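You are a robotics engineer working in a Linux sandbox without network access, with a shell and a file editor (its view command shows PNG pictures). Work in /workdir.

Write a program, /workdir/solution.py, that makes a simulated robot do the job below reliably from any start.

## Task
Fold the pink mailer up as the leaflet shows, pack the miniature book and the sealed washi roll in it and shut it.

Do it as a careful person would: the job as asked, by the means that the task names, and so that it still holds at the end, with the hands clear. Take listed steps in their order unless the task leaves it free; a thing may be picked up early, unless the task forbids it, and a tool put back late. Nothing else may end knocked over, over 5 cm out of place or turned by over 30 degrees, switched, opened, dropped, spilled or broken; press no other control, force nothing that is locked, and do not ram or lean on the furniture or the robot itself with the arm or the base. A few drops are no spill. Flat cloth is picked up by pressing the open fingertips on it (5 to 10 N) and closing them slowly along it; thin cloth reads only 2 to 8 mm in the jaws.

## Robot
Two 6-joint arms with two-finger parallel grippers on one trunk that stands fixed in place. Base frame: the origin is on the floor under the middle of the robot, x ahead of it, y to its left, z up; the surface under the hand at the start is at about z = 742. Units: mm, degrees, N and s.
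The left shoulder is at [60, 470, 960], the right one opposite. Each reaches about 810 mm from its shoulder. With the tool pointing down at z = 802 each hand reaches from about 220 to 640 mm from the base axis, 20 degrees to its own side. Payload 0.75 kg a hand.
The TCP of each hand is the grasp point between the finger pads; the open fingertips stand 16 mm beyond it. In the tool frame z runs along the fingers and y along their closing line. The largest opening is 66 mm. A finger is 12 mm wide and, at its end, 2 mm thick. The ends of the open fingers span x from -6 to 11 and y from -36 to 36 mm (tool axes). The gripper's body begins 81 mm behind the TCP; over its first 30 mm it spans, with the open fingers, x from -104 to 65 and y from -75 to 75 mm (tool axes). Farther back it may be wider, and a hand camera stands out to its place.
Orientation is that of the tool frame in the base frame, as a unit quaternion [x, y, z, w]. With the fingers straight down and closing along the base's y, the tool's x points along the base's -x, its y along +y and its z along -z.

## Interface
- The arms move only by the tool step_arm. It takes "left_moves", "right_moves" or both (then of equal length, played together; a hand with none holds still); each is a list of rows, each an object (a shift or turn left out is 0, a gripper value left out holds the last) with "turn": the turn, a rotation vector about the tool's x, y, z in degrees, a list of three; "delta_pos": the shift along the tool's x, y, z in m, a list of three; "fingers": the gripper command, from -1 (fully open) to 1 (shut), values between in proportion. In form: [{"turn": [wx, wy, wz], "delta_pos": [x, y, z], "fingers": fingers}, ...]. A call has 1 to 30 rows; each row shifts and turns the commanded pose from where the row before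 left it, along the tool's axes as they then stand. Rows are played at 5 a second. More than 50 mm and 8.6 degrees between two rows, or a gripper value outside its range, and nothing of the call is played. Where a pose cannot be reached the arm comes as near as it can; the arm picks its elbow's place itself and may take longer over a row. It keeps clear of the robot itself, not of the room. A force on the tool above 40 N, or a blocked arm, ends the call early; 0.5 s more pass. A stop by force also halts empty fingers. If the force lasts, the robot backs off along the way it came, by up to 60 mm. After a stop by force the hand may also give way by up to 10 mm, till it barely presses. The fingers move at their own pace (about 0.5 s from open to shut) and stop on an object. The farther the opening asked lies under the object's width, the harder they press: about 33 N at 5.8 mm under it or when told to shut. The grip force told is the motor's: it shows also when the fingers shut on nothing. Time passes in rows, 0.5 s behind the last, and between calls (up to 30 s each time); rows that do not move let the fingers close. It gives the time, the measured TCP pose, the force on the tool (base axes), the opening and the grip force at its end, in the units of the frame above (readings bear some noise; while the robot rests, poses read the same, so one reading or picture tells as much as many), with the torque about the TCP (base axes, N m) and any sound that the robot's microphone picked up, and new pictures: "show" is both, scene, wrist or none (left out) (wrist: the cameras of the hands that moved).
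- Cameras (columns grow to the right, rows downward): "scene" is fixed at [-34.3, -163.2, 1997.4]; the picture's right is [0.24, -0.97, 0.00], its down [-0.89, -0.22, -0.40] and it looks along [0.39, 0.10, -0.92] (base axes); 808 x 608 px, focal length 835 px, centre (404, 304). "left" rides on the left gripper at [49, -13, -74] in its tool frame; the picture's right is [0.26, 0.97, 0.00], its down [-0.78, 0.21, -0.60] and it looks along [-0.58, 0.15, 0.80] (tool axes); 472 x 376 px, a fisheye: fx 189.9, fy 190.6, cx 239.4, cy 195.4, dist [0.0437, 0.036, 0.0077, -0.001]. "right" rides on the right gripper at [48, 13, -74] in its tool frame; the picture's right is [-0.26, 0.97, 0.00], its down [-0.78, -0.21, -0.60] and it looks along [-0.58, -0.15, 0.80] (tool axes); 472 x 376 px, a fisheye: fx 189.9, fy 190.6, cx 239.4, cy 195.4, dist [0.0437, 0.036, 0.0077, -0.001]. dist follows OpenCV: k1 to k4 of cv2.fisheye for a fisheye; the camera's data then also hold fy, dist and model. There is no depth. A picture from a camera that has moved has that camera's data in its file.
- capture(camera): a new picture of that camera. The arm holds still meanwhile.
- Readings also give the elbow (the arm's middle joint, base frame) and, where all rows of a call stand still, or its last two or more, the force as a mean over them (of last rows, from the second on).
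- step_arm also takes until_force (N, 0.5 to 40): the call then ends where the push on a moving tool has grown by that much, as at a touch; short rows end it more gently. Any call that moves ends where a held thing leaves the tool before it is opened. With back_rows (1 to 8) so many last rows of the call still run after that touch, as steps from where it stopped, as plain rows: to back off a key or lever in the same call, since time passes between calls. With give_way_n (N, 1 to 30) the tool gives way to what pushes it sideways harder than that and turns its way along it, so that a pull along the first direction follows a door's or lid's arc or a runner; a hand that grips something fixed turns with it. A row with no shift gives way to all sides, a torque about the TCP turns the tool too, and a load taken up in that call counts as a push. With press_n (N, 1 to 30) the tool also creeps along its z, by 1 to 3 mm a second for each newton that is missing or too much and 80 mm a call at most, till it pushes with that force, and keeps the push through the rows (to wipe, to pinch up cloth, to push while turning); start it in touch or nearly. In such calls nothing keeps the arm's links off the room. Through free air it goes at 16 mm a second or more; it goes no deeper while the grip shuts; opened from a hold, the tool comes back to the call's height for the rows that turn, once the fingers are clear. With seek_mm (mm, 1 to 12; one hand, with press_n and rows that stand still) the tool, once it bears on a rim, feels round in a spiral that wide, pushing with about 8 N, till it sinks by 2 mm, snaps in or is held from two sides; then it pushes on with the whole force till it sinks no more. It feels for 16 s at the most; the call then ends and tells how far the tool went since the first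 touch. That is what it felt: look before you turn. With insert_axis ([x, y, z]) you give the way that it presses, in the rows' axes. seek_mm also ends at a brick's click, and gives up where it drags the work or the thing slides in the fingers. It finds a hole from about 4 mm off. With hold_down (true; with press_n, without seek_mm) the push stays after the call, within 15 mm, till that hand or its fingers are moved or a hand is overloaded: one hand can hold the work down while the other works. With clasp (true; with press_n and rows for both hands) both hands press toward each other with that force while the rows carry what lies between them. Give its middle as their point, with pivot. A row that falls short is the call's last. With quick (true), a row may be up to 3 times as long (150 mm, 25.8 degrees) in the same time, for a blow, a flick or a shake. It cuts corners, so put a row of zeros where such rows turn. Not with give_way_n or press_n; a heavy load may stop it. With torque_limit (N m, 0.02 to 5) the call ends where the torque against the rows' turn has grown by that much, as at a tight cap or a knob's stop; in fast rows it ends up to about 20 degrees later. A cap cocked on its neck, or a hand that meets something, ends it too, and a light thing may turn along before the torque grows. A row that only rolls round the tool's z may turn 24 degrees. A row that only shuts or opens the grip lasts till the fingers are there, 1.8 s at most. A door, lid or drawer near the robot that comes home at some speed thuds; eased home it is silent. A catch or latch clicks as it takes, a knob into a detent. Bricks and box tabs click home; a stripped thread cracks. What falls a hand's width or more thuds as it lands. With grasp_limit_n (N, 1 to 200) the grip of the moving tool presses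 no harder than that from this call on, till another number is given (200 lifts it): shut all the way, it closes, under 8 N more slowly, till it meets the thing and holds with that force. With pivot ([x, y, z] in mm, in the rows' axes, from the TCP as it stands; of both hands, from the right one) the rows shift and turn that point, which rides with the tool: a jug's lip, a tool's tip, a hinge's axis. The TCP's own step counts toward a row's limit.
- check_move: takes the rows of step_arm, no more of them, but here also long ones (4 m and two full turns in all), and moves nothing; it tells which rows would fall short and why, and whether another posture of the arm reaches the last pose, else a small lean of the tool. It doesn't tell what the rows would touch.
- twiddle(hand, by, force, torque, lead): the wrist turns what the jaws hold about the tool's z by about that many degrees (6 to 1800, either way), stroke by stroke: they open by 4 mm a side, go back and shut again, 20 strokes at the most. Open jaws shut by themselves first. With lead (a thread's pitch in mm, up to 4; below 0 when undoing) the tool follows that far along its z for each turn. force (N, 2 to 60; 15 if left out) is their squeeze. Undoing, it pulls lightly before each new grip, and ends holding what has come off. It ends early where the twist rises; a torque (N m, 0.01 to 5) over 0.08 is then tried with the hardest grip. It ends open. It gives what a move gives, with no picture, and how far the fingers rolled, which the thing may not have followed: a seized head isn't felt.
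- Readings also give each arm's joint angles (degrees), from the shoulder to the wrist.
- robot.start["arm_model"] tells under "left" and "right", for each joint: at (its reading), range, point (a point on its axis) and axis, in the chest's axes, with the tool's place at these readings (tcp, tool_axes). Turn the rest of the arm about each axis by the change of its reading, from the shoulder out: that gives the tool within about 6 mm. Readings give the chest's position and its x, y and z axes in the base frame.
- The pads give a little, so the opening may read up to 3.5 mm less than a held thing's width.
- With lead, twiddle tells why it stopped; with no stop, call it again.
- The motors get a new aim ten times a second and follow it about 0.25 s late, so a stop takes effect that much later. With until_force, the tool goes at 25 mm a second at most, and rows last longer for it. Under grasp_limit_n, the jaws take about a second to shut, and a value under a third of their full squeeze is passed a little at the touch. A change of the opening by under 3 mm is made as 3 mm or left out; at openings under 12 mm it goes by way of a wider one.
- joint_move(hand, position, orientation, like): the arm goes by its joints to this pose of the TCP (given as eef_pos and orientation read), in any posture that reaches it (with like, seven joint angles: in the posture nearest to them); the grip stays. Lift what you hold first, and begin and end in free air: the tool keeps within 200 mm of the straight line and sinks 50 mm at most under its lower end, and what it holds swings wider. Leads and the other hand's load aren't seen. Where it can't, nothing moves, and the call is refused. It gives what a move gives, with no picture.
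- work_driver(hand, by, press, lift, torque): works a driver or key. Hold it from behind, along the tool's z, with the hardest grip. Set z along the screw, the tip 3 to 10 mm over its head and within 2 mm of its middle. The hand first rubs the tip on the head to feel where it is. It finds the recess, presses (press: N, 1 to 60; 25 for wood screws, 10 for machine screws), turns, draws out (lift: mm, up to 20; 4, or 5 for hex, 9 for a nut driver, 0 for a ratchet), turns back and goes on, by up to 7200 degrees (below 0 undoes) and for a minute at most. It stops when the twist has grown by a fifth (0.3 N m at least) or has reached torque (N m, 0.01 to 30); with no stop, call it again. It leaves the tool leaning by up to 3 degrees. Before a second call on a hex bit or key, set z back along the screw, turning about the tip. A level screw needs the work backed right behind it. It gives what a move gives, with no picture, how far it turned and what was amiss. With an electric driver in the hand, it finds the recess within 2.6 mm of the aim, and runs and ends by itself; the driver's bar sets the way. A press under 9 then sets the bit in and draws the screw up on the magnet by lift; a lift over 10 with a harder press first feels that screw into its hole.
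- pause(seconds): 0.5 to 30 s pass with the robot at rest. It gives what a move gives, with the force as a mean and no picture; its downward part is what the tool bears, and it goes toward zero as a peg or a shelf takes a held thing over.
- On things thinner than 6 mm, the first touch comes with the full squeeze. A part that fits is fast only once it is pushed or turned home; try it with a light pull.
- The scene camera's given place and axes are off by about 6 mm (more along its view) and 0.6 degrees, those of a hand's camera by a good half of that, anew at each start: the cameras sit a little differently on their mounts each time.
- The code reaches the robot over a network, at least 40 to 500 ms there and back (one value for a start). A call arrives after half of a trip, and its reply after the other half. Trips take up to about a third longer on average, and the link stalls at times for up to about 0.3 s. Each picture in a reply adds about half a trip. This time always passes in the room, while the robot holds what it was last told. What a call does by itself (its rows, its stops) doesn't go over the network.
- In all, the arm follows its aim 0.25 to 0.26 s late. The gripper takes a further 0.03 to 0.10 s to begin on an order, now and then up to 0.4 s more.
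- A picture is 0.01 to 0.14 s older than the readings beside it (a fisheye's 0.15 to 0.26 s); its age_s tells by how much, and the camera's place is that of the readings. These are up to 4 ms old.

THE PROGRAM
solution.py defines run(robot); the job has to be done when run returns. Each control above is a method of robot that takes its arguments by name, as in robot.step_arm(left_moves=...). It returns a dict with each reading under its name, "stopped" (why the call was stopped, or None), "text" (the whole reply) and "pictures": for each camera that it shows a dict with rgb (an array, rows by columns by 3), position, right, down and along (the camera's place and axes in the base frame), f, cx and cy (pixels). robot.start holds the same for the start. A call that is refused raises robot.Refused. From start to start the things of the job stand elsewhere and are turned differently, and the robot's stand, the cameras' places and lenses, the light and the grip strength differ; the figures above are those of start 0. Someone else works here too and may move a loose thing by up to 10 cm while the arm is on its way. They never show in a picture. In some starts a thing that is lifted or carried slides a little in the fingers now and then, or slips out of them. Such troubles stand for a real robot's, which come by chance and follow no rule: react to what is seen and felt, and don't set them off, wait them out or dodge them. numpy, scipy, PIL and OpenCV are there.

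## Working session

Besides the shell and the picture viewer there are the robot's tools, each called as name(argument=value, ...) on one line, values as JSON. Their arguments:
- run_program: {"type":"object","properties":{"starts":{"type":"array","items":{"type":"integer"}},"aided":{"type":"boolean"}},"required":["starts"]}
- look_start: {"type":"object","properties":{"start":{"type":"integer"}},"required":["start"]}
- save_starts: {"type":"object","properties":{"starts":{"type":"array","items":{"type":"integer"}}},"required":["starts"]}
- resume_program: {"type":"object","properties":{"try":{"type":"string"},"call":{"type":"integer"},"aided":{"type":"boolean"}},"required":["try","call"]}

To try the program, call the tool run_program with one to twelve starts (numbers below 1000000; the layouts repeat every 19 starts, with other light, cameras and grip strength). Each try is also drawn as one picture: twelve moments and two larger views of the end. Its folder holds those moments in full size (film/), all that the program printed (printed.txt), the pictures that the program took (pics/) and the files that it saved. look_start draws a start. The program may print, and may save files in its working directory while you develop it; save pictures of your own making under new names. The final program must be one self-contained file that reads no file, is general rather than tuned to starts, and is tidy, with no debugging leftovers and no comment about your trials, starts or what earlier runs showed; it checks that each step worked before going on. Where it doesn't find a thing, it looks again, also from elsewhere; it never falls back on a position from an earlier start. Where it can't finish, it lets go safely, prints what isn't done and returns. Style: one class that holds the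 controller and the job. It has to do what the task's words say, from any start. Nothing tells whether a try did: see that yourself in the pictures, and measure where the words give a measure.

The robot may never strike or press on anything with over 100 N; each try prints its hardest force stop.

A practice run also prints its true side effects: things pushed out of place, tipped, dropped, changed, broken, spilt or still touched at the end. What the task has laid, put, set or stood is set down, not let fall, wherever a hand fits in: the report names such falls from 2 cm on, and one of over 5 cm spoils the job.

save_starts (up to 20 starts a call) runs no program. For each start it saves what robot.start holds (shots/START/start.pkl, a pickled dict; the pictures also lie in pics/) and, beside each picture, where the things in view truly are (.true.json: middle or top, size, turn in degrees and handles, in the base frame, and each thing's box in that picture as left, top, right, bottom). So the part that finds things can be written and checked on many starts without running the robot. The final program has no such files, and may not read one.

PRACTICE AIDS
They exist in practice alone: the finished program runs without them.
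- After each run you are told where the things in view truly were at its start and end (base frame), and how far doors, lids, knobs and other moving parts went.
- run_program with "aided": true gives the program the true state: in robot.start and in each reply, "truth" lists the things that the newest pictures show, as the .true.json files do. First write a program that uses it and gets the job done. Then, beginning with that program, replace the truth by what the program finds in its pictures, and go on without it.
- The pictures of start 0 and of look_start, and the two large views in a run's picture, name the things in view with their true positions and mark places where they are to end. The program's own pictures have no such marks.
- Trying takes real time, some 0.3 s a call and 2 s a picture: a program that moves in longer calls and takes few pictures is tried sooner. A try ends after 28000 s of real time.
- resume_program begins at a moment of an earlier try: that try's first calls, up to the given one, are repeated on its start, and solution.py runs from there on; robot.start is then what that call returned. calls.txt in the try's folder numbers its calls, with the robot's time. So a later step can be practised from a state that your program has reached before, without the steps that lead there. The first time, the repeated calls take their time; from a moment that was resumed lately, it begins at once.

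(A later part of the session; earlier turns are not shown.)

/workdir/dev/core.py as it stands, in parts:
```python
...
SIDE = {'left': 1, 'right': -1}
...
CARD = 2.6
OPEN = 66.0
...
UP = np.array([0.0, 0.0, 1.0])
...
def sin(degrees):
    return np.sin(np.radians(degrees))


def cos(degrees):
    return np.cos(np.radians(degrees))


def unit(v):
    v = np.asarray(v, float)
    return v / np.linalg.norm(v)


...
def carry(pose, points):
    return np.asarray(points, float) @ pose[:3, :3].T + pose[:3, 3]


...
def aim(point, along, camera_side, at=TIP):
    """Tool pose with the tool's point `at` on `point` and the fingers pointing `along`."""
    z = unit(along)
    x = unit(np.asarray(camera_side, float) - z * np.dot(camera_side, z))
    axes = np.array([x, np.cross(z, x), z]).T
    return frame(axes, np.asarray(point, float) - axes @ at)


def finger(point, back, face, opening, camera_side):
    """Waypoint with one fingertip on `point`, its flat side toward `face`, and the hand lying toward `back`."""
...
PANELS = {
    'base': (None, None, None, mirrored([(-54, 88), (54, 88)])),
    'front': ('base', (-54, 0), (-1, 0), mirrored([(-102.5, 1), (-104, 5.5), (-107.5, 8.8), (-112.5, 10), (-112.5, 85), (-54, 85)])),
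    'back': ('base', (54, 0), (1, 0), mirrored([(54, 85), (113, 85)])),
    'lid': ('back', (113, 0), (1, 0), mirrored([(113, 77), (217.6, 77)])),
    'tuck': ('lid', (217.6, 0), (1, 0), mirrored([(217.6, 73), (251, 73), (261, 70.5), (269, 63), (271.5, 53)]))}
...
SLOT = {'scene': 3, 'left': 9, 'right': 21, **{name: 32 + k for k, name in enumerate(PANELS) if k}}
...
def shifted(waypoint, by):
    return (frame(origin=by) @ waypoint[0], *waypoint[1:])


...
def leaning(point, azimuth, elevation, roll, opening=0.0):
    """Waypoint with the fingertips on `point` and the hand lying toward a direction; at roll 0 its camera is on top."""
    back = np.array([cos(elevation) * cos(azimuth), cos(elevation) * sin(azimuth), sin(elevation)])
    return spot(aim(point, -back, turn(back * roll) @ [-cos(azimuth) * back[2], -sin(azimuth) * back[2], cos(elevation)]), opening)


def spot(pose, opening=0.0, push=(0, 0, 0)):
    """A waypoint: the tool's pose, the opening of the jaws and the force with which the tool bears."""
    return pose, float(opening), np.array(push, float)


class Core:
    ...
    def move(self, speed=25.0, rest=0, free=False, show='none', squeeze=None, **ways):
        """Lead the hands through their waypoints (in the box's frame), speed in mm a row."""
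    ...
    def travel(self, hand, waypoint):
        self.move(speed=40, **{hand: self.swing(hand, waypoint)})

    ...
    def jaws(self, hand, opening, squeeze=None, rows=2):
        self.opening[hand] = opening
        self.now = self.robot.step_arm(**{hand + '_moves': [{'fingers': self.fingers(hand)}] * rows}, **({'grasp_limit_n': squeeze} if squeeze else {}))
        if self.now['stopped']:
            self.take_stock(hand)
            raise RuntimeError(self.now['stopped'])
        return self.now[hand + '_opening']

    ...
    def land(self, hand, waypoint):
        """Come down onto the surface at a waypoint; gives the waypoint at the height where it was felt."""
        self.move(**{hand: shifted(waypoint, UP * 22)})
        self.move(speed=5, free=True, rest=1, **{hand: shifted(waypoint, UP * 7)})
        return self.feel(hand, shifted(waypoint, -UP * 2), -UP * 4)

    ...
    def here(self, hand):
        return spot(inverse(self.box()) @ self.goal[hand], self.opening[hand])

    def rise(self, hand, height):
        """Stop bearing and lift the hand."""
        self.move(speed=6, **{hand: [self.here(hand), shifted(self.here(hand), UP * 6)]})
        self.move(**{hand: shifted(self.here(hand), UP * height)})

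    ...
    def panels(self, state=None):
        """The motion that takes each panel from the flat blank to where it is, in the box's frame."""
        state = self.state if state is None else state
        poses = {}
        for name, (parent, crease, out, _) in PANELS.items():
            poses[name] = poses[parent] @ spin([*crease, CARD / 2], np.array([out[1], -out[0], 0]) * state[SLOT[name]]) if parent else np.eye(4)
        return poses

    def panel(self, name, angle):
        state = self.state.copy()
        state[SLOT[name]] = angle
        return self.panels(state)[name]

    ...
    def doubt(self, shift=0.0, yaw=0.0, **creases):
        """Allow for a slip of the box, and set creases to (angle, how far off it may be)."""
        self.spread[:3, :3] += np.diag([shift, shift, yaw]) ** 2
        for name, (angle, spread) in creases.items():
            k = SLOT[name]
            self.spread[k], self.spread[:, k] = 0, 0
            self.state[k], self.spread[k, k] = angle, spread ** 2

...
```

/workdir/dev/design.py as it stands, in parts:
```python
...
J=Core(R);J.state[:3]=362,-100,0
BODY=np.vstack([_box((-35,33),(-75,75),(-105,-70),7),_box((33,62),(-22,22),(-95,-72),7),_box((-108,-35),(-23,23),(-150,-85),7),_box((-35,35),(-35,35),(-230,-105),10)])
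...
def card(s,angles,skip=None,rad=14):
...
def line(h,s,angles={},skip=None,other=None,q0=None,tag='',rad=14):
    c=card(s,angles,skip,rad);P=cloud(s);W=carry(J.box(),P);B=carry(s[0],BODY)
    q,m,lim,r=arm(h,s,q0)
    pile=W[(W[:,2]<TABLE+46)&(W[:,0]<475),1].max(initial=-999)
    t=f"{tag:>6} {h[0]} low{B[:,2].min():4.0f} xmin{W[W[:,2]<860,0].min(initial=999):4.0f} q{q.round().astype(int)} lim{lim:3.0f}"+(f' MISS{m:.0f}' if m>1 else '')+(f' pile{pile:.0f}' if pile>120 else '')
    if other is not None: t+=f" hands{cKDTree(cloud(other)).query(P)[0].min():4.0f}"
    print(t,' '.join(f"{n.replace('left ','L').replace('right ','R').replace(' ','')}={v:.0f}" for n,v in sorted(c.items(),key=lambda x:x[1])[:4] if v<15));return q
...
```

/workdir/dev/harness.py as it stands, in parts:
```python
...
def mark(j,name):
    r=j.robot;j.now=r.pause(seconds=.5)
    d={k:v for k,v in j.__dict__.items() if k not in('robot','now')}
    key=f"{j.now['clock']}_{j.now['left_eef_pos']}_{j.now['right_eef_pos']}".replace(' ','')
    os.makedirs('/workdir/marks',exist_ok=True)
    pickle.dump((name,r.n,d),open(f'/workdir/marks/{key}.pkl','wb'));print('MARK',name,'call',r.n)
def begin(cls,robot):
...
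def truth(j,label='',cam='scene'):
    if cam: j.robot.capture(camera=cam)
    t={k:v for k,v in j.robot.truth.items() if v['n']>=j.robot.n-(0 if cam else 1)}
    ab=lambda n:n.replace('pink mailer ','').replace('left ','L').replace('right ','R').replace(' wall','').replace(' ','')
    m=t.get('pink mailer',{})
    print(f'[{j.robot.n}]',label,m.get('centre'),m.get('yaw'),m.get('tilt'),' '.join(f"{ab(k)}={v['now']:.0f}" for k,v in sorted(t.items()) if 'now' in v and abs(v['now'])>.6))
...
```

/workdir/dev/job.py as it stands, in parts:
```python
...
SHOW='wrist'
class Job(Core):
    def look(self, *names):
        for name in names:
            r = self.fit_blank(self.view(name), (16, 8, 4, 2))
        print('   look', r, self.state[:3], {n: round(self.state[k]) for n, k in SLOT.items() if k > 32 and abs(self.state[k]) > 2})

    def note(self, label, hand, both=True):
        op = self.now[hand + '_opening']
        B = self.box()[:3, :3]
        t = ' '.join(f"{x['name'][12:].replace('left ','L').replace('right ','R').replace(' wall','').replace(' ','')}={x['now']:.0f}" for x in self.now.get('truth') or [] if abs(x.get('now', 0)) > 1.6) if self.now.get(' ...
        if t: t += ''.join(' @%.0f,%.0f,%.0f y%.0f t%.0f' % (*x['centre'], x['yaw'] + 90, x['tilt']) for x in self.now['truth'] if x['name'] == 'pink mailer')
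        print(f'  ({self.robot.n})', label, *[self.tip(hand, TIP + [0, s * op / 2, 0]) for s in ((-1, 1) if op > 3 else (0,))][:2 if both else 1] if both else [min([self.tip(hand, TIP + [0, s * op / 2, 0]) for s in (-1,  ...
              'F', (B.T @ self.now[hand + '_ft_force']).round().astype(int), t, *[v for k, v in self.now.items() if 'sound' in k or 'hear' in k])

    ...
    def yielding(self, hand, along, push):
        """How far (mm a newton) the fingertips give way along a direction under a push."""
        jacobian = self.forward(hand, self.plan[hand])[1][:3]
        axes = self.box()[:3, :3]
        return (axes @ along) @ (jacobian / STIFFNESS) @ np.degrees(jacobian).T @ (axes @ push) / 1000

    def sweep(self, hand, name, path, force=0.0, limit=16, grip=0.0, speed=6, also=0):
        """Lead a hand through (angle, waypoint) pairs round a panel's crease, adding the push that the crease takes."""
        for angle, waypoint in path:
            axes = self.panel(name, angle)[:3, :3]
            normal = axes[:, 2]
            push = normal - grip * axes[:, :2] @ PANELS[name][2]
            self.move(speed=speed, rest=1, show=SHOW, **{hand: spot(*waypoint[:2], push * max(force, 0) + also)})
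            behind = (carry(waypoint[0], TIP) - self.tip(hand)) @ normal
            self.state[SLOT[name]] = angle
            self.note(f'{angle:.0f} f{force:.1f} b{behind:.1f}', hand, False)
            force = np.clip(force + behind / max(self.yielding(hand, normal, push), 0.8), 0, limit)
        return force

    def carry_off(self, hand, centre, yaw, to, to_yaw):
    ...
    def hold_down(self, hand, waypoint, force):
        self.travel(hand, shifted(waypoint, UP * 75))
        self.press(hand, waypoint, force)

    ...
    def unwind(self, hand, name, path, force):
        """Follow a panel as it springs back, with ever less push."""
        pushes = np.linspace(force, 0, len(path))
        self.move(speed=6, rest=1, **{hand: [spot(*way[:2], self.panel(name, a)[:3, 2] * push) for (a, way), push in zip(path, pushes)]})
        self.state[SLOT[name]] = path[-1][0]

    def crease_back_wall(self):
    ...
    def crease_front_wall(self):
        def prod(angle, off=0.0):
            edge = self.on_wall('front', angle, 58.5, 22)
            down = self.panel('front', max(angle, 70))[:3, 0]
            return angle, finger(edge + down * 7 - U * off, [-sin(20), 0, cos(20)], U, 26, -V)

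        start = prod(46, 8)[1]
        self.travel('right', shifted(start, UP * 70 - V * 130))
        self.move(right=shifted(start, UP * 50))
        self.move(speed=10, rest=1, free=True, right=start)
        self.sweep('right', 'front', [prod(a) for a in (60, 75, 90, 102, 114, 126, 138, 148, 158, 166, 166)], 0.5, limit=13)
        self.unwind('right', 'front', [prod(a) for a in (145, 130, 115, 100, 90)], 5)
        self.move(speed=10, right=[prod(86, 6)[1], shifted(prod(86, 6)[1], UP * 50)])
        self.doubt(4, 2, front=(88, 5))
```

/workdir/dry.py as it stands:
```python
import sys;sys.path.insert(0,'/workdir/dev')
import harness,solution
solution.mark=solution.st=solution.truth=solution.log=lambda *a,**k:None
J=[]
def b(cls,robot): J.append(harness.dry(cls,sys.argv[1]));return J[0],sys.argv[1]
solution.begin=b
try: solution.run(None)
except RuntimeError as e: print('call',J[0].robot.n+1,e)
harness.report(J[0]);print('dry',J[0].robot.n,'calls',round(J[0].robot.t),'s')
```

```bash
cd /workdir && python3 - <<'E'
s=open('dev/job.py').read()
s=s.replace("[-sin(20), 0, cos(20)], U, 26, -V)","[-sin(np.interp(angle, [50, 110], [0, 20])), -sin(18), 1], U, 26, -V)")
s=s.replace("UP * 70 - V * 130","UP * 70 - V * 190")
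open('dev/job.py','w').write(s)
E
python3 dry.py work | grep -v '^  (' | tail -8
```

```text
   look None [365.4 -91.8   0.1] {'left inner': 15, 'right inner': 18}
   look None [365.4 -91.8   0.1] {'left inner': 15, 'right front ear': 17, 'right back ear': 17, 'right inner': 18}
   look None [365.4 -91.8   0.1] {'back': 48, 'left inner': 15, 'right front ear': 17, 'right back ear': 17, 'right inner': 18}
   look None [365.4 -91.8   0.1] {'front': 48, 'back': 48, 'left inner': 15, 'right front ear': 17, 'right back ear': 17, 'right inner': 18}
   look None [365.4 -91.8   0.1] {'front': 88, 'back': 88, 'left inner': 15, 'right front ear': 17, 'right back ear': 17, 'right inner': 18}
call hands lowL lowR xmin reachL reachR j5L j5R j6L j6R
CARD 97r:right inner=7 98r:right inner=6 99r:right wing=3 133r:right wing=5 134r:right wing=4 135r:right wing=6 137l:left wing=5 157r:lid=7 158r:lid=4 159r:lid=4 160r:lid=6
dry 163 calls 229 s
```

resume_program(try="runs/028_start10", call=41, aided=true)

```text
start 10: the program crashed; ended at 358 s after 127 calls; force stops 1, the hardest at 41 N; side effects: mailer front is still touched; mailer left roll is still touched; picture: runs/036_start10/film.png
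truly, at the start (base frame, mm): pink mailer middle [316.0, 61.0, 743.0], turned -92.0 degrees; miniature book middle [476.0, -193.0, 751.0], turned 166.0 degrees; pink mailer inside top [320.0, 61.0, 745.0], turned -92.0 degrees; sealed washi roll middle [553.0, 236.0, 750.0], turned -68.0 degrees; pink mailer left inner wall middle [322.0, 244.0, 743.0], turned to 0.0 degrees (shut 90.0, open 0.0); pink mailer left wall top middle [321.0, 212.0, 743.0], turned to 0.0 degrees (shut 90.0, open 0.0); pink mailer left back ear middle [402.0, 167.0, 743.0], turned to 0.0 degrees (shut 90.0, open 0.0); pink mailer left outer wall middle [320.0, 179.0, 743.0], turned to -0.0 degrees (shut 90.0, open 0.0); folded blue t-shirt middle [369.0, 420.0, 773.0], turned -89.0 degrees; pink mailer left lid wing middle [485.0, 154.0, 743.0], turned to 0.0 degrees (shut 90.0, open 0.0); pink mailer left front ear middle [238.0, 172.0, 743.0], turned to -0.0 degrees (shut 90.0, open 0.0); folded blue t-shirt middle [379.0, 424.0, 752.0], turned -91.0 degrees; pink mailer right wall top middle [311.0, -90.0, 743.0], turned to 0.0 degrees (shut 90.0, open 0.0); pink mailer right inner wall middle [310.0, -122.0, 743.0], turned to 0.0 degrees (shut 90.0, open 0.0); pink mailer right outer wall middle [312.0, -57.0, 743.0], turned to -0.0 degrees (shut 90.0, open 0.0); pink mailer right back ear middle [395.0, -50.0, 743.0], turned to 0.0 degrees (shut 90.0, open 0.0)
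truly, at the end (base frame, mm): pink mailer middle [370.0, -69.0, 743.0], turned -85.0 degrees; miniature book middle [274.0, -433.0, 749.0], turned -180.0 degrees; pink mailer inside top [374.0, -68.0, 745.0], turned -85.0 degrees; sealed washi roll middle [553.0, 236.0, 750.0], turned -68.0 degrees; pink mailer left wall top middle [358.0, 82.0, 743.0], turned to 0.0 degrees (shut 90.0, open 0.0); pink mailer left inner wall middle [356.0, 113.0, 749.0], turned to 11.9 degrees (shut 90.0, open 0.0); pink mailer left outer wall middle [361.0, 49.0, 743.0], turned to -0.0 degrees (shut 90.0, open 0.0); pink mailer front wall middle [341.0, -71.0, 758.0], turned to 149.4 degrees (shut 90.0, open 0.0); pink mailer left front ear middle [326.0, 33.0, 769.0], turned to -33.2 degrees (shut 90.0, open 0.0); pink mailer back wall middle [426.0, -64.0, 773.0], turned to 85.5 degrees (shut 90.0, open 0.0); pink mailer left back ear middle [425.0, 43.0, 771.0], turned to -18.9 degrees (shut 90.0, open 0.0); pink mailer lid middle [432.0, -64.0, 855.0], turned to 1.4 degrees (shut 90.0, open 0.0); pink mailer left lid wing middle [424.0, 34.0, 855.0], turned to 0.3 degrees (shut 90.0, open 0.0); pink mailer right front ear middle [342.0, -176.0, 769.0], turned to -33.5 degrees (shut 90.0, open 0.0); pink mailer right outer wall middle [380.0, -186.0, 744.0], turned to 0.1 degrees (shut 90.0, open 0.0); pink mailer right back ear middle [441.0, -171.0, 771.0], turned to -15.0 degrees (shut 90.0, open 0.0)
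truly, parts that move: pink mailer left inner wall turns from 90 (shut) to 0 (open) degrees: 0 at the start, 0 to 35.3 on the way, 11.9 at the end; pink mailer left wall top turns from 90 (shut) to 0 (open) degrees: 0 at the start, -0.6 to 8.3 on the way, 0 at the end; pink mailer left back ear turns from 90 (shut) to 0 (open) degrees: 0 at the start, -35.1 to 0.3 on the way, -18.9 at the end; pink mailer left outer wall turns from 90 (shut) to 0 (open) degrees: -0 at the start, -0.3 to 2.9 on the way, -0 at the end; pink mailer left lid wing turns from 90 (shut) to 0 (open) degrees: 0 at the start, 0 to 0.3 on the way, 0.3 at the end; pink mailer left front ear turns from 90 (shut) to 0 (open) degrees: -0 at the start, -33.5 to 1.3 on the way, -33.2 at the end; pink mailer right wall top turns from 90 (shut) to 0 (open) degrees: 0 at the start, -3.9 to 1.3 on the way, 1.3 at the end; pink mailer right inner wall turns from 90 (shut) to 0 (open) degrees: 0 at the start, 0 to 46.8 on the way, 18.5 at the end
Lbackear=-19 Rfrontear=18 back=87 @364,-71,743 y3 t0
  (160) 75 f1.9 b-0.3 [-68.3  24.2  50.5] F [ 2  6 -4] Linner=12 front=75 Lbackear=-19 back=87 Rfrontear=18 @364,-71,744 y3 t0
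  (161) 90 f1.8 b3.1 [-58.5  24.2  52.2] F [ 1  6 -3] Linner=12 front=85 Lbackear=-19 back=87 Rfrontear=18 @364,-71,744 y3 t0
  (162) 102 f2.9 b2.1 [-46.9  24.2  52.2] F [-3  2  4] Linner=12 front=98 Lbackear=-19 back=87 Rfrontear=18 @364,-71,744 y3 t0
  (163) 114 f3.8 b2.8 [-37.1  24.1  49.5] F [-6 -4  5] Linner=12 front=111 Lbackear=-19 back=87 Rfrontear=18 @364,-71,746 y3 t1
  (164) 126 f5.1 b2.8 [-28.4  23.4  43.8] F [-5 -2  4] Linner=12 front=124 Lbackear=-19 back=87 Rfrontear=8 Router=-4 @364,-71,745 y3 t1
  (165) 138 f6.7 b0.2 [-19.2  21.3  34.9] F [-10  -5   8] Linner=12 front=138 Lfrontear=-3 back=87 Lbackear=-19 Rfrontear=-2 Rbackear=-15 @364,-71,743 y3 t0
  (166) 148 f6.8 b4.2 [-15.6  21.6  31.9] F [-14 -11  20] Linner=12 front=143 Lfrontear=-11 back=86 Lbackear=-19 Rfrontear=-11 Rbackear=-15 @365,-71,743 y3 t0
  (167) 158 f9.9 b7.4 [14.7 19.9 36.1] F [-17 -17  29] Linner=12 front=148 Lfrontear=-24 back=86 Lbackear=-19 Rfrontear=-24 Rbackear=-15 @367,-70,743 y4 t0
STOPPED stopped in row 3 (right hand): the force on the tool passed its limit at 41 N (the readings are from after the stop); the commanded pose is now the measured one
Traceback (most recent call last):
  File "solution.py", line 27, in run
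    j.crease_front_wall()
    ~~~~~~~~~~~~~~~~~~~^^
  File "/workdir/dev/job.py", line 156, in crease_front_wall
    self.sweep('right', 'front', [prod(a) for a in (60, 75, 90, 102, 114, 126, 138, 148, 158, 166, 166)], 0.5, limit=13)
    ~~~~~~~~~~^^^^^^^^^^^^^^^^^^^^^^^^^^^^^^^^^^^^^^^^^^^^^^^^^^^^^^^^^^^^^^^^^^^^^^^^^^^^^^^^^^^^^^^^^^^^^^^^^^^^^^^^^^
  File "/workdir/dev/job.py", line 78, in sweep
    self.move(speed=speed, rest=1, show=SHOW, **{hand: spot(*waypoint[:2], push * max(force, 0) + also)})
    ~~~~~~~~~^^^^^^^^^^^^^^^^^^^^^^^^^^^^^^^^^^^^^^^^^^^^^^^^^^^^^^^^^^^^^^^^^^^^^^^^^^^^^^^^^^^^^^^^^^^^
  File "/workdir/dev/core.py", line 314, in move
    raise RuntimeError(trouble)
RuntimeError: stopped in row 3 (right hand): the force on the tool passed its limit at 41 N (the readings are from after the stop); the commanded pose is now the measured one
```

```bash
cd /workdir && sed -e 's/ wall//g' runs/036_start10/printed.txt | cut -c1-190
```

```text
RESUME work 0.4
  (47) pressed [ -0.3 210.8   2.5] [  0.2 145.    4.9] op 65.9 F [ 0  2 23] 
  (48) shut [ -0.3 210.9   2.5] [  0.2 145.4   4.7] op 65.5 F [-1  3 27] 
  (49) tilted [ -0.4 192.8  42.1] [  1.  146.8   5.3] op 59.0 F [-1  6 20] Linner=35 Lwalltop=8 @369,-87,744 y1 t0
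  (51) off [  0.1 230.5  83.9] [  0.4 164.6  83.9] op 65.9 F [ 2 -5 -3] Linner=12 @357,-82,744 y-2 t0
  (56) pressed [   1.6 -213.4    1.8] [   2.8 -147.7    3.7] op 65.7 F [ 3 -2 24] 
  (57) shut [   1.2 -206.8    1.9] [   2.6 -148.1    3.7] op 58.8 F [ 3  1 21] 
  (58) tilted [   2.6 -187.8   45.2] [   2.9 -147.3    4.7] op 57.3 F [-4 -6 26] Rinner=47 Linner=12 @357,-79,744 y-2 t0
  (60) off [  -0.1 -230.3   83.7] [   0.1 -164.6   83.5] op 65.7 F [ 5  3 -2] Linner=12 Rinner=19 @352,-75,744 y-1 t0
   look (53, 0.2) [350.4 -79.5  -1.8] {'left inner': 15, 'right inner': 18}
  (67) pressed [  80.9 -133.5    1.8] [ 81.5 -76.4   3.7] op 57.1 F [ 0  0 25] 
  (68) shut [  81.  -133.2    1.7] [ 81.6 -76.5   3.6] op 56.7 F [ 0 -1 26] 
  (69) tilted [  81.3 -120.3   34.5] [ 81.7 -78.8   4.3] op 51.4 F [-4 -6 20] Rbackear=42 Linner=12 Rinner=19 @352,-74,744 y-1 t0
  (71) off [  81.4 -160.5   84.7] [ 81.4 -94.6  84.7] op 65.9 F [ 6  6 -2] Linner=12 Rbackear=18 Rinner=19 @352,-73,744 y-1 t0
  (76) pressed [ -79.2 -133.9    1.2] [-79.  -76.2   3. ] op 57.8 F [-1 -3 25] 
  (77) shut [ -79.4 -129.9    1.6] [-79.2 -76.7   3.3] op 53.3 F [ 0 -1 25] 
  (78) tilted [ -79.3 -117.2   33.9] [-79.  -76.1   3.8] op 51.0 F [-3 -7 21] Rfrontear=43 Linner=12 Rinner=19 Rbackear=18 @354,-70,744 y-1 t0
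  (80) off [ -79.6 -158.    83.8] [-79.6 -92.3  83.9] op 65.7 F [ 3  4 -1] Rfrontear=17 Linner=12 Rinner=19 Rbackear=18 @354,-69,744 y-1 t0
   look (136, 0.26) [351.  -74.2  -1.5] {'left inner': 15, 'right front ear': 19, 'right back ear': 17, 'right inner': 19}
MARK pre call 83
  (95) corner 3.3 85.8 [ 98.9 -85.9   3.5] [ 99.2 -47.9  57.3] op 65.9 F [-5 -7  4] 
  (96) 12 f2.0 b2.2 [ 97.6 -84.7  10.9] F [ 7  1 -9] Rbackear=33 back=12 Rfrontear=17 @354,-69,743 y0 t0
  (97) 25 f4.1 b2.3 [ 94.2 -85.4  19.9] F [  7   1 -10] Rbackear=32 back=24 Rinner=19 @354,-69,744 y-1 t0
  (98) 38 f6.6 b1.2 [ 88.8 -85.7  29.2] F [ 6 -1 -8] Rbackear=28 back=38 Rinner=19 @354,-69,743 y0 t0
  (99) 50 f7.7 b0.1 [ 81.1 -85.8  36.7] F [ 6 -3  0] Rbackear=23 back=52 Rinner=19 @354,-69,743 y0 t0
  (100) 62 f7.8 b0.1 [ 72.8 -85.4  41.8] F [ 6 -4  1] Rbackear=23 back=64 Rinner=19 @354,-69,743 y0 t0
  (101) 75 f7.9 b0.3 [ 63.8 -85.4  44.9] F [ 6 -4  3] Rbackear=22 back=77 Rinner=19 Rfrontear=17 @354,-69,743 y0 t0
  (102) 88 f8.0 b0.3 [ 54.1 -85.4  45.7] F [ 6 -7  6] Rbackear=22 back=89 Rinner=19 Rfrontear=17 @354,-69,743 y0 t0
  (103) 100 f8.0 b2.5 [ 47.  -86.6  43.8] F [11  0  0] Rbackear=24 back=96 Rinner=19 Rfrontear=17 @353,-70,743 y-1 t0
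   look (100, 0.39) [350.  -75.8  -1.7] {'back': 47, 'left inner': 13, 'right front ear': 19, 'right back ear': 17, 'right inner': 19}
  (120) corner 1.9 86.4 [-94.7 -86.1   2.1] [-93.8 -48.8  55.5] op 65.1 F [ -3 -12  11] 
  (121) 12 f2.0 b2.0 [-97.1 -87.1   9.6] F [  0  -2 -11] Rfrontear=35 back=43 front=12 Linner=12 Rinner=19 @354,-71,743 y-1 t0
  (122) 25 f4.1 b2.0 [-94.4 -87.4  18.9] F [ -2  -2 -12] Rfrontear=36 back=43 front=24 Linner=12 Rinner=19 @354,-71,744 y-1 t0
  (123) 38 f5.7 b0.2 [-88.1 -87.   27.9] F [-4 -6 -9] Rfrontear=36 back=43 front=39 Rinner=19 Linner=12 @355,-71,744 y-1 t0
  (124) 50 f5.8 b-1.1 [-79.6 -87.5  34.2] F [-6 -5 -4] Rfrontear=34 back=43 front=53 Rinner=19 Linner=12 Rbackear=19 @356,-71,744 y0 t0
  (125) 62 f5.2 b-0.3 [-72.6 -87.8  38.8] F [-7 -5 -2] Rfrontear=33 back=43 front=63 Rinner=19 Linner=12 Rbackear=19 @357,-71,744 y0 t0
  (126) 75 f5.1 b-1.0 [-63.4 -88.7  42. ] F [-6 -5 -2] Rfrontear=31 back=43 front=71 Rinner=19 Rbackear=19 Linner=12 @359,-70,744 y1 t0
  (127) 88 f4.7 b-1.1 [-54.5 -88.6  43.2] F [-8 -6  2] Rfrontear=29 front=77 back=43 Rinner=19 Rbackear=19 Linner=12 @362,-69,743 y3 t0
  (128) 100 f4.2 b-0.2 [-46.1 -86.9  44.2] F [-7 -6  4] Rfrontear=26 front=89 back=43 Rbackear=19 Rinner=19 Linner=12 @362,-69,743 y3 t0
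   look (112, 0.26) [358.8 -74.    2.2] {'front': 46, 'back': 46, 'left inner': 13, 'right front ear': 17, 'right back ear': 17, 'right inner': 19}
MARK lifted call 135
  (140) hold [-30.  142.9   6.7] [ 35.9 143.7   6.6] op 65.9 F [ 4 -7 24] 
  (143) 60 f0.5 b0.4 [100.3 -65.8  75.2] F [ 8  1 -5] Lwalltop=3 Linner=12 Louter=2 Rlidwing=3 Rbackear=19 back=60 @364,-71,756 y3 t6
  (144) 75 f0.7 b-0.1 [ 79.2 -66.5  85.2] F [ 4  1 -4] Lwalltop=4 Linner=12 Louter=2 Rlidwing=4 Rbackear=19 back=73 @364,-70,758 y3 t7
  (145) 90 f0.7 b1.8 [ 58.6 -67.3  91.5] F [10  1  0] Lwalltop=3 Linner=12 Louter=2 Rbackear=19 back=90 @364,-71,755 y3 t5
  (146) 102 f1.5 b0.7 [ 38.7 -67.1  90.3] F [8 2 0] Linner=12 Rbackear=19 lid=3 back=102 Router=-2 @364,-71,744 y3 t1
  (147) 114 f1.9 b3.0 [ 24.9 -66.5  81. ] F [7 3 0] Linner=12 Louter=2 Rbackear=19 lid=4 back=113 Router=-7 @364,-71,746 y3 t2
  (148) 126 f3.3 b0.3 [ 13.6 -65.8  62.2] F [6 1 0] Linner=12 Rbackear=4 lid=3 Router=-2 back=128 Rfrontear=18 @364,-71,744 y3 t1
  (149) 138 f4.4 b2.5 [  9.3 -63.1  48.6] F [7 2 2] Linner=12 Lbackear=-3 Rbackear=-2 back=137 lid=2 Rfrontear=18 @364,-71,743 y3 t0
  (150) 148 f5.7 b9.0 [  6.7 -57.6  44.8] F [ 5  2 10] Linner=12 Lbackear=-7 Rbackear=-7 back=141 lid=2 Rfrontear=18 @364,-71,743 y3 t0
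  (151) 158 f10.8 b14.7 [  3.5 -56.3  40.6] F [ 5  1 18] Linner=12 Lbackear=-17 Rbackear=-18 back=145 lid=2 Rfrontear=18 @364,-71,743 y3 t0
  (152) 166 f13.0 b18.9 [  1.3 -56.8  36.8] F [ 3  0 26] Linner=12 Rbackear=-28 Lbackear=-27 back=149 lid=2 Rfrontear=18 @364,-71,743 y3 t0
  (153) 166 f13.0 b17.3 [  0.4 -56.5  35.3] F [ 2  1 21] Linner=12 Rbackear=-35 Lbackear=-35 back=151 lid=2 Rfrontear=18 @364,-71,743 y3 t0
  (159) 60 f0.5 b4.0 [-86.2  24.1  43.8] F [-3 -1 -2] Linner=12 front=57 Lbackear=-19 Rfrontear=18 back=87 @364,-71,743 y3 t0
  (160) 75 f1.9 b-0.3 [-68.3  24.2  50.5] F [ 2  6 -4] Linner=12 front=75 Lbackear=-19 back=87 Rfrontear=18 @364,-71,744 y3 t0
  (161) 90 f1.8 b3.1 [-58.5  24.2  52.2] F [ 1  6 -3] Linner=12 front=85 Lbackear=-19 back=87 Rfrontear=18 @364,-71,744 y3 t0
  (162) 102 f2.9 b2.1 [-46.9  24.2  52.2] F [-3  2  4] Linner=12 front=98 Lbackear=-19 back=87 Rfrontear=18 @364,-71,744 y3 t0
  (163) 114 f3.8 b2.8 [-37.1  24.1  49.5] F [-6 -4  5] Linner=12 front=111 Lbackear=-19 back=87 Rfrontear=18 @364,-71,746 y3 t1
  (164) 126 f5.1 b2.8 [-28.4  23.4  43.8] F [-5 -2  4] Linner=12 front=124 Lbackear=-19 back=87 Rfrontear=8 Router=-4 @364,-71,745 y3 t1
  (165) 138 f6.7 b0.2 [-19.2  21.3  34.9] F [-10  -5   8] Linner=12 front=138 Lfrontear=-3 back=87 Lbackear=-19 Rfrontear=-2 Rbackear=-15 @364,-71,743 y3 t0
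  (166) 148 f6.8 b4.2 [-15.6  21.6  31.9] F [-14 -11  20] Linner=12 front=143 Lfrontear=-11 back=86 Lbackear=-19 Rfrontear=-11 Rbackear=-15 @365,-71,743 y3 t0
  (167) 158 f9.9 b7.4 [14.7 19.9 36.1] F [-17 -17  29] Linner=12 front=148 Lfrontear=-24 back=86 Lbackear=-19 Rfrontear=-24 Rbackear=-15 @367,-70,743 y4 t0
STOPPED stopped in row 3 (right hand): the force on the tool passed its limit at 41 N (the readings are from after the stop); the commanded pose is now the measured one
Traceback (most recent call last):
  File "solution.py", line 27, in run
    j.crease_front_wall()
    ~~~~~~~~~~~~~~~~~~~^^
  File "/workdir/dev/job.py", line 156, in crease_front_wall
    self.sweep('right', 'front', [prod(a) for a in (60, 75, 90, 102, 114, 126, 138, 148, 158, 166, 166)], 0.5, limit=13)
    ~~~~~~~~~~^^^^^^^^^^^^^^^^^^^^^^^^^^^^^^^^^^^^^^^^^^^^^^^^^^^^^^^^^^^^^^^^^^^^^^^^^^^^^^^^^^^^^^^^^^^^^^^^^^^^^^^^^^
  File "/workdir/dev/job.py", line 78, in sweep
    self.move(speed=speed, rest=1, show=SHOW, **{hand: spot(*waypoint[:2], push * max(force, 0) + also)})
    ~~~~~~~~~^^^^^^^^^^^^^^^^^^^^^^^^^^^^^^^^^^^^^^^^^^^^^^^^^^^^^^^^^^^^^^^^^^^^^^^^^^^^^^^^^^^^^^^^^^^^
  File "/workdir/dev/core.py", line 314, in move
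    raise RuntimeError(trouble)
RuntimeError: stopped in row 3 (right hand): the force on the tool passed its limit at 41 N (the readings are from after the stop); the commanded pose is now the measured one
```

View /workdir/runs/036_start10/film.png

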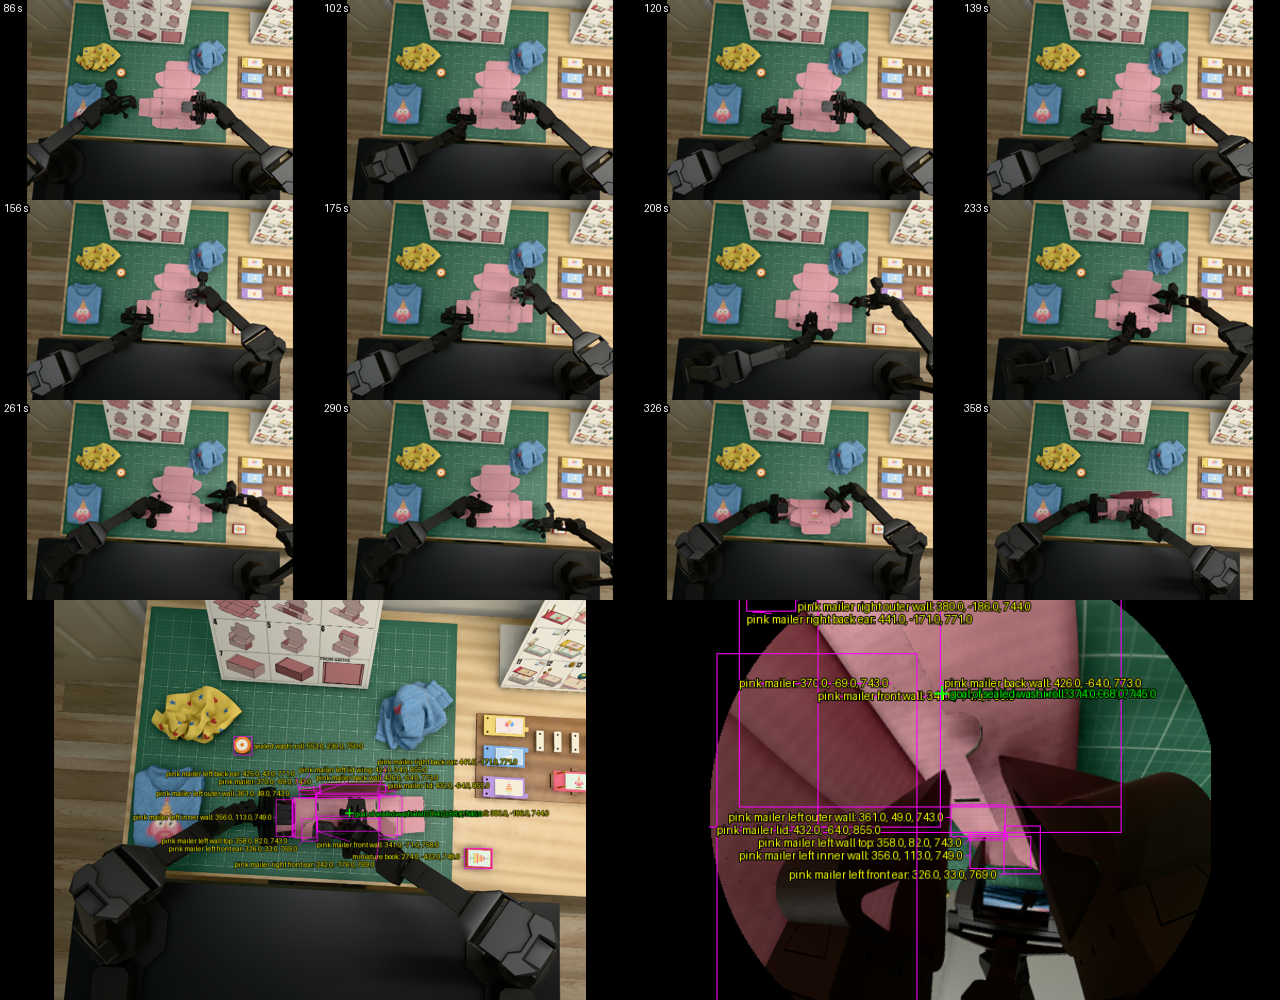

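```bash
cd /workdir
python3 - <<'E'
s=open('dev/job.py').read()
s=s.replace("""            force = np.clip(force + behind / max(self.yielding(hand, normal, push), 0.8), 0, limit)
        return force
""","""            give = self.yielding(hand, normal, push)
            if force + behind / give > most:
                break
            force = np.clip(force + behind / max(give, 0.8), 0, limit)
        return force
""").replace("speed=6, also=0):","speed=6, also=0, most=30):")
s=s.replace("""[prod(a) for a in (60, 75, 90, 102, 114, 126, 138, 148, 158, 166, 166)], 0.5, limit=13)
        self.unwind('right', 'front', [prod(a) for a in (145, 130, 115, 100, 90)], 5)""","""[prod(a) for a in (60, 75, 90, 102, 114, 126, 138, 144, 148, 152, 156)], 0.5, limit=10, most=22)
        self.unwind('right', 'front', [prod(a) for a in (142, 130, 115, 100, 90)], 5)""")
s=s.replace("self.move(speed=10, right=[prod(86, 6)[1], shifted(prod(86, 6)[1], UP * 50)])","self.move(speed=10, show='wrist', right=[prod(80, 6)[1], shifted(prod(80, 6)[1], UP * 50)])\n        self.note('off', 'right')")
s+='''
    def fold_ear(self, hand, wall, end=150):
        """Lead the shut fingertips round an ear's crease, far enough for the ear to stay turned in."""
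        name, side, out = f'{hand} {wall} ear', SIDE[hand], PANELS[wall][2][0]

        def prod(angle, off=2.0):
            point = carry(self.panel(name, angle), [out * 79, side * 120, -off])
            swing = np.interp(angle, [-15, 45, 90, 150], [42, 10, 0, -10])
            return angle, leaning(point, side * (90 - out * swing), 35, 180)

        start = prod(-20, 8)[1]
        self.travel(hand, shifted(start, V * side * 70 + UP * 40))
        self.move(speed=10, rest=1, free=True, **{hand: start})
        force = self.sweep(hand, name, [prod(a) for a in np.linspace(10, end, 7)], 0.5, limit=4)
        self.unwind(hand, name, [prod(a) for a in np.linspace(end, 70, 5)[1:]], force * 0.5)
        self.move(speed=15, show='wrist', **{hand: shifted(prod(70, 5)[1], V * side * 70 + UP * 40)})
        self.note('off', hand)
        self.doubt(2, 1, **{name: (78, 10)})

    def roll_wall(self, hand):
        """Raise a side wall by its inner panel, roll that over the ears and pinch it home."""
        side = SIDE[hand]
        inward = -V * side

        def inner(angles, reach, off):
            state = self.state.copy()
            state[[SLOT[f'{hand} {part}'] for part in ('outer', 'top', 'inner')]] = angles
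            return carry(self.panels(state)[hand + ' inner'], [-8, side * (154.1 + reach), CARD / 2 - off])

        def toward(elevation):
            return unit(UP * sin(elevation) - inward * cos(elevation) - U * 0.1)

        bent = self.state[SLOT[hand + ' inner']]
        edge = inner((0, 0, bent), 57, 1.3)
        low = finger(edge - toward(55) * (edge[2] - 3) / sin(55), toward(55), inward, 50, U)
        self.travel(hand, shifted(low, UP * 70 - inward * 20))
        low = shifted(self.land(hand, shifted(low, -inward * 14)), inward * 14 + UP)
        self.move(speed=4, **{hand: low})
        self.note('low', hand)
        for angles in ((15, 0, bent), (30, 3, bent)):
            self.move(speed=6, rest=1, show=SHOW, **{hand: spot(*finger(inner(angles, 57, 1.3) - toward(55) * 15, toward(55), inward, 50, U)[:2], inward + UP)})
            self.note(str(angles), hand)
        for angles, elevation, opening in (((45, 10, 18), 55, 50), ((60, 19, 22), 55, 35), ((75, 28, 27), 58, 15), ((88, 38, 35), 64, 0), ((92, 48, 45), 75, 0)):
            push = 2 * (inward * sin(sum(angles)) + UP * cos(sum(angles)))
            self.move(speed=6, rest=1, show=SHOW, **{hand: spot(*finger(inner(angles, 42, 2.5), toward(elevation), inward, opening, U)[:2], push)})
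            self.note(str(angles), hand)
        for angles in ((92, 50, 47), (92, 62, 58), (92, 72, 68), (91, 82, 78)):
            point = inner(angles, 42, 2.0)
            push = 2 * (inward * sin(sum(angles)) + UP * cos(sum(angles)))
            self.move(speed=4, rest=1, show=SHOW, **{hand: spot(*finger(point, toward(90), -inward, np.clip(95 - side * point[1], 18, OPEN), U)[:2], push)})
            self.note(str(angles), hand)
        clamp = spot(aim([-8, side * 84.5, 20], -toward(90), U), 0)
        self.move(speed=2, rest=4, squeeze=200, show=SHOW, **{hand: clamp})
        self.note('pinched', hand)
        print(self.now['text'][:300])
        self.jaws(hand, 30, rows=3)
        self.move(speed=10, show=SHOW, **{hand: shifted(self.here(hand), UP * 80)})
        self.note('off', hand)
        self.doubt(3, 2, **{f'{hand} {part}': (90, 3) for part in ('outer', 'top', 'inner', 'front ear', 'back ear')})
'''
open('dev/job.py','w').write(s)
E
cat > solution.py <<'E'
import sys; sys.path.insert(0,'/workdir/dev')
from job import *
from harness import *
def run(robot):
    j,at=begin(Job,robot)
    if at=='lifted':
        j.hold_down('left',leaning([0,144,CARD+1.5],90,50,180,OPEN),22);j.note('hold','left')
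        j.crease_back_wall()
        j.crease_front_wall()
        mark(j,'walls');at='walls'
    if at=='walls':
        j.fold_ear('right','front')
        j.fold_ear('right','back')
        mark(j,'ears');at='ears'
    if at=='ears':
        j.rise('left',90);j.look('left','right')
        j.hold_down('left',leaning([-10,45,CARD+1.5],100,60,90),18);j.note('hold','left')
        mark(j,'held');at='held'
    if at=='held':
        j.roll_wall('right');truth(j)
        mark(j,'rolled')
E
python3 dry.py lifted | grep -v '^  ('
```

```text
call 172 NO POSTURE right [ -83. -193.   77.]
call hands lowL lowR xmin reachL reachR j5L j5R j6L j6R
CARD 143r:right wing=6 144r:right wing=4 145r:right wing=6 147l:left wing=5 169r:lid=7
dry 171 calls 63 s
```

```bash
cd /workdir && cat > tmp/d10.py <<'E'
import sys;sys.path.insert(0,'/workdir/dev')
from design import *
from job import *
J.__class__=Job
print(J.chain['right']['limits'])
J.state[SLOT['front']]=86;J.state[SLOT['back']]=86
for hand in ('right','left'):
 for wall in ('front','back'):
  name, side, out = f'{hand} {wall} ear', SIDE[hand], PANELS[wall][2][0]
  for el,roll in ((35,180),(45,180)):
    print(hand,wall,el,roll)
    for a in (-20,10,45,90,150):
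      p=carry(J.panel(name,a),[out*79,side*120,-2])
      sw=np.interp(a,[-15,45,90,150],[42,10,0,-10])
      line(hand,leaning(p,side*(90-out*sw),el,roll),{'front':86,'back':86,name:a,'inner':18},skip=p,tag=str(a),rad=8)
E
python3 tmp/d10.py
```

```text
[[-175.  175.]
 [-104.   70.]
 [   2.  178.]
 [-175.  175.]
 [-105.  126.]
 [-175.  175.]]
right front 35 180
   -20 r low  27 xmin 141 q[ 47  30 157  -1 -61   0] lim 21 Rfrontear=-1
    10 r low  28 xmin 187 q[ 30  29 152 -31 -56  -1] lim 26 Rfrontear=-1
    45 r low  30 xmin 235 q[  20   30  140  113   50 -169] lim  6 Rfrontear=0 Rinner=13
    90 r low  30 xmin 266 q[  21   32  130   98   51 -159] lim 16 Rfrontear=4 Rwing=12 Rinner=14
   150 r low  29 xmin 261 q[  25   34  124   89   52 -153] lim 22 Rfrontear=0 front=4 Rbackear=5 Rwing=7
right front 45 180
   -20 r low  45 xmin 164 q[ 47  21 153  -1 -39   0] lim 25 Rfrontear=-1
    10 r low  47 xmin 192 q[  34   21  150  147   37 -173] lim  2 Rfrontear=-1
    45 r low  48 xmin 236 q[  24   24  139  106   37 -156] lim 19 Rfrontear=-1
    90 r low  49 xmin 266 q[  25   27  129   89   40 -145] lim 30 Rfrontear=2 Rwing=6
   150 r low  48 xmin 259 q[  29   30  123   80   43 -141] lim 34 Rfrontear=-1 front=3 Rwing=7 Rbackear=14
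right back 35 180
   -20 r low  27 xmin 410 q[  14   54   77   47   85 -138] lim 16 Rbackear=-1
    10 r low  28 xmin 373 q[  12   46   94   55   73 -140] lim 24 Rbackear=-1
    45 r low  30 xmin 330 q[  13   38  113   74   58 -146] lim 29 Rbackear=0 Rinner=13
    90 r low  30 xmin 308 q[  18   35  122   91   51 -151] lim 24 Rbackear=4 Rwing=9 Rinner=14
   150 r low  29 xmin 303 q[  25   35  122  107   45 -153] lim 22 Rwing=-0 Rbackear=0 back=4 lid=5
right back 45 180
   -20 r low  45 xmin 400 q[  17   49   81   41   77 -135] lim 21 Rbackear=-1
    10 r low  47 xmin 366 q[  15   41   97   49   65 -134] lim 29 Rbackear=-1 Rwing=10
    45 r low  48 xmin 327 q[  17   34  114   66   50 -136] lim 36 Rbackear=-1 Rwing=6
    90 r low  49 xmin 308 q[  22   31  121   81   42 -138] lim 37 Rwing=1 Rbackear=2
   150 r low  48 xmin 305 q[  28   31  120   94   34 -136] lim 39 Rbackear=-1 Rwing=-1 lid=-0 back=3
left front 35 180
   -20 l low  27 xmin 141 q[  71   36  121 -146   34  164] lim 11 pile124 Lfrontear=-1
    10 l low  28 xmin 187 q[ 61  35 122  -1 -32   0] lim 35 pile140 Lfrontear=-1
    45 l low  30 xmin 235 q[  50   38  114  131   33 -155] lim 20 pile139 Lfrontear=0 Linner=13
    90 l low  30 xmin 266 q[  47   42  103  107   35 -138] lim 28 Lfrontear=4 Lwing=11 Linner=14
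   150 l low  29 xmin 261 q[  49   46   93   92   40 -128] lim 24 Lfrontear=0 front=4 Lbackear=5 Lwing=7
left front 45 180
   -20 l low  45 xmin 164 q[  69   33  117 -129   19  146] lim 29 Lfrontear=-1
    10 l low  47 xmin 192 q[ 61  32 117  -1 -14   1] lim 38 Lfrontear=-1
    45 l low  48 xmin 236 q[  52   35  110  108   20 -130] lim 35 Lfrontear=-1
    90 l low  49 xmin 266 q[  50   40   99   83   27 -113] lim 30 Lfrontear=2 Lwing=6
   150 l low  48 xmin 259 q[  51   44   90   71   34 -106] lim 26 Lfrontear=-1 front=3 Lwing=7 Lbackear=14
left back 35 180
   -20 l low  27 xmin 410 q[ 34  70  36  53  86 175] lim  0 MISS144 Lbackear=-1
    10 l low  28 xmin 373 q[  34   58   68   63   67 -118] lim 12 pile140 Lbackear=-1
    45 l low  30 xmin 330 q[  38   48   90   82   47 -126] lim 22 pile139 Lbackear=0 Linner=13
    90 l low  30 xmin 308 q[  44   45   95   97   37 -130] lim 25 Lbackear=4 Lwing=9 Linner=14
   150 l low  29 xmin 303 q[  48   47   91  108   27 -130] lim 23 Lwing=-0 Lbackear=0 back=4 lid=5
left back 45 180
   -20 l low  45 xmin 400 q[  36   68   41   45   81 -108] lim  2 Lbackear=-1 Lwing=15
    10 l low  47 xmin 366 q[  37   55   68   52   62 -110] lim 15 Lbackear=-1 Lwing=10
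    45 l low  48 xmin 327 q[  41   45   87   66   42 -109] lim 25 Lbackear=-1 Lwing=6
    90 l low  49 xmin 308 q[  46   44   91   74   31 -106] lim 26 Lwing=0 Lbackear=2
   150 l low  48 xmin 305 q[ 50  46  86  72  22 -93] lim 24 Lbackear=-1 Lwing=-1 lid=-0 back=3
```

```bash
cd /workdir && python3 - <<'E'
s=open('dev/job.py').read()
a=s.index("        def prod(angle, off=2.0):");b=s.index("        self.travel(hand, shifted(start, V * side * 70 + UP * 40))")
s=s[:a]+'''        def prod(angle, off=1.0):
            point = carry(self.panel(name, angle), [out * 77, side * np.interp(angle, [-20, 10], [135, 120]), -off])
            swing = np.interp(angle, [60, 150], [0, 15 if wall == 'back' else 5])
            back = np.array([-out * sin(swing) * cos(35), side * cos(swing) * cos(35), sin(35)])
            return angle, finger(point - back * np.interp(angle, [-20, 10], [15, 0]), back, -U * out, np.interp(angle, [-20, 45, 85, 105], [45, 28, 22, 0]), -UP)

        start = prod(-22, 6)[1]
'''+s[b:]
open('dev/job.py','w').write(s)
s=open('solution.py').read()
s=s.replace("""        j.fold_ear('right','front')
        j.fold_ear('right','back')
""","""        j.fold_ear('right','back')
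        j.fold_ear('right','front')
""")
open('solution.py','w').write(s)
E
python3 dry.py lifted | grep -v '^  ('
```

```text
   look None [358.8 -74.    2.2] {'front': 88, 'back': 88, 'left inner': 13, 'right front ear': 78, 'right back ear': 78, 'right inner': 19}
call 212 OUT OF REACH right [ 349. -149.  855.] 5.3 [ 39.  15. 119.  46.  29. 175.]
call hands lowL lowR xmin reachL reachR j5L j5R j6L j6R
211 [ 84  39 132 220 136 258  22  30  39   1]
CARD 143r:right wing=6 144r:right wing=4 145r:right wing=6 147l:left wing=5 169r:lid=7 172r:tuck=-1 176r:right inner=7 177r:right inner=5 178r:right wing=4 179r:right wing=0 180r:right wing=-1 181r:right wing=-1 187r:right inner=7 188r:right inner=6 189r:right wing=0 190r:right wing=-1 191r:right wing=4 192r:right wing=-1 196l:tuck=6 199l:left front ear=3 200l:left front ear=3 201l:left front ear=3 203l:left front ear=3 204l:left front ear=3 205l:left front ear=3 206l:left front ear=3 207l:left front ear=3 208l:left front ear=3 209l:left front ear=3 210l:left front ear=3 211l:left front ear=3
dry 211 calls 138 s
```

```bash
cd /workdir && cat > tmp/d11.py <<'E'
import sys;sys.path.insert(0,'/workdir/dev')
from design import *
from job import *
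import itertools
J.__class__=Job
J.state[SLOT['front']]=86;J.state[SLOT['back']]=87
hand='right'
for wall in ('back','front'):
  name, side, out = f'{hand} {wall} ear', SIDE[hand], PANELS[wall][2][0]
  res=[]
  for z,rho,el,sw,roll in itertools.product((22,30,38,45),(28,35),(18,22,26,30,35),(-10,-5,0,8,15,22),(150,165,180,195,210)):
    m=99
    for a in (145,115,90):
      p=carry(J.panel(name,a),[out*(54+z),side*(85+rho),-1])
      s=leaning(p,side*(90+out*sw),el,roll)
      c=card(s,{'front':86,'back':87,name:a,'inner':18,**({f'{hand} back ear':78} if wall=='front' else {})},p,10)
      c.pop(name);c.pop('base')
      for k in c:
        if 'ear' in k or k==wall: c[k]+=7
      m=min(m,min(c.values()),carry(s[0],BODY)[:,2].min()-3)
      if m<3: break
    res.append((round(m,1),z,rho,el,sw,roll))
  print(wall);print(*sorted(res,reverse=True)[:12],sep='\n')
E
python3 tmp/d11.py
```

```text
back
(np.float64(7.5), 45, 28, 22, 22, 195)
(np.float64(7.3), 45, 28, 22, 22, 180)
(np.float64(7.2), 45, 35, 22, 22, 180)
(np.float64(6.8), 45, 35, 22, 22, 165)
(np.float64(6.3), 45, 28, 26, 22, 180)
(np.float64(6.3), 38, 28, 26, 22, 180)
(np.float64(5.9), 45, 35, 26, 22, 165)
(np.float64(5.9), 38, 35, 26, 22, 165)
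(np.float64(5.8), 45, 35, 26, 22, 180)
(np.float64(5.8), 38, 35, 26, 22, 180)
(np.float64(5.5), 45, 28, 22, 15, 195)
(np.float64(5.4), 38, 28, 30, 22, 150)
front
(np.float64(11.6), 45, 35, 35, 0, 195)
(np.float64(11.4), 45, 35, 30, 0, 195)
(np.float64(11.2), 45, 28, 26, 8, 150)
(np.float64(11.1), 45, 35, 26, 0, 195)
(np.float64(10.9), 45, 35, 22, 0, 180)
(np.float64(10.9), 45, 28, 30, 8, 150)
(np.float64(10.9), 38, 28, 30, 8, 150)
(np.float64(10.7), 45, 28, 26, 8, 195)
(np.float64(10.5), 45, 35, 30, 0, 210)
(np.float64(10.5), 45, 35, 26, 8, 150)
(np.float64(10.5), 45, 28, 30, 0, 180)
(np.float64(10.4), 45, 35, 26, 0, 180)
```

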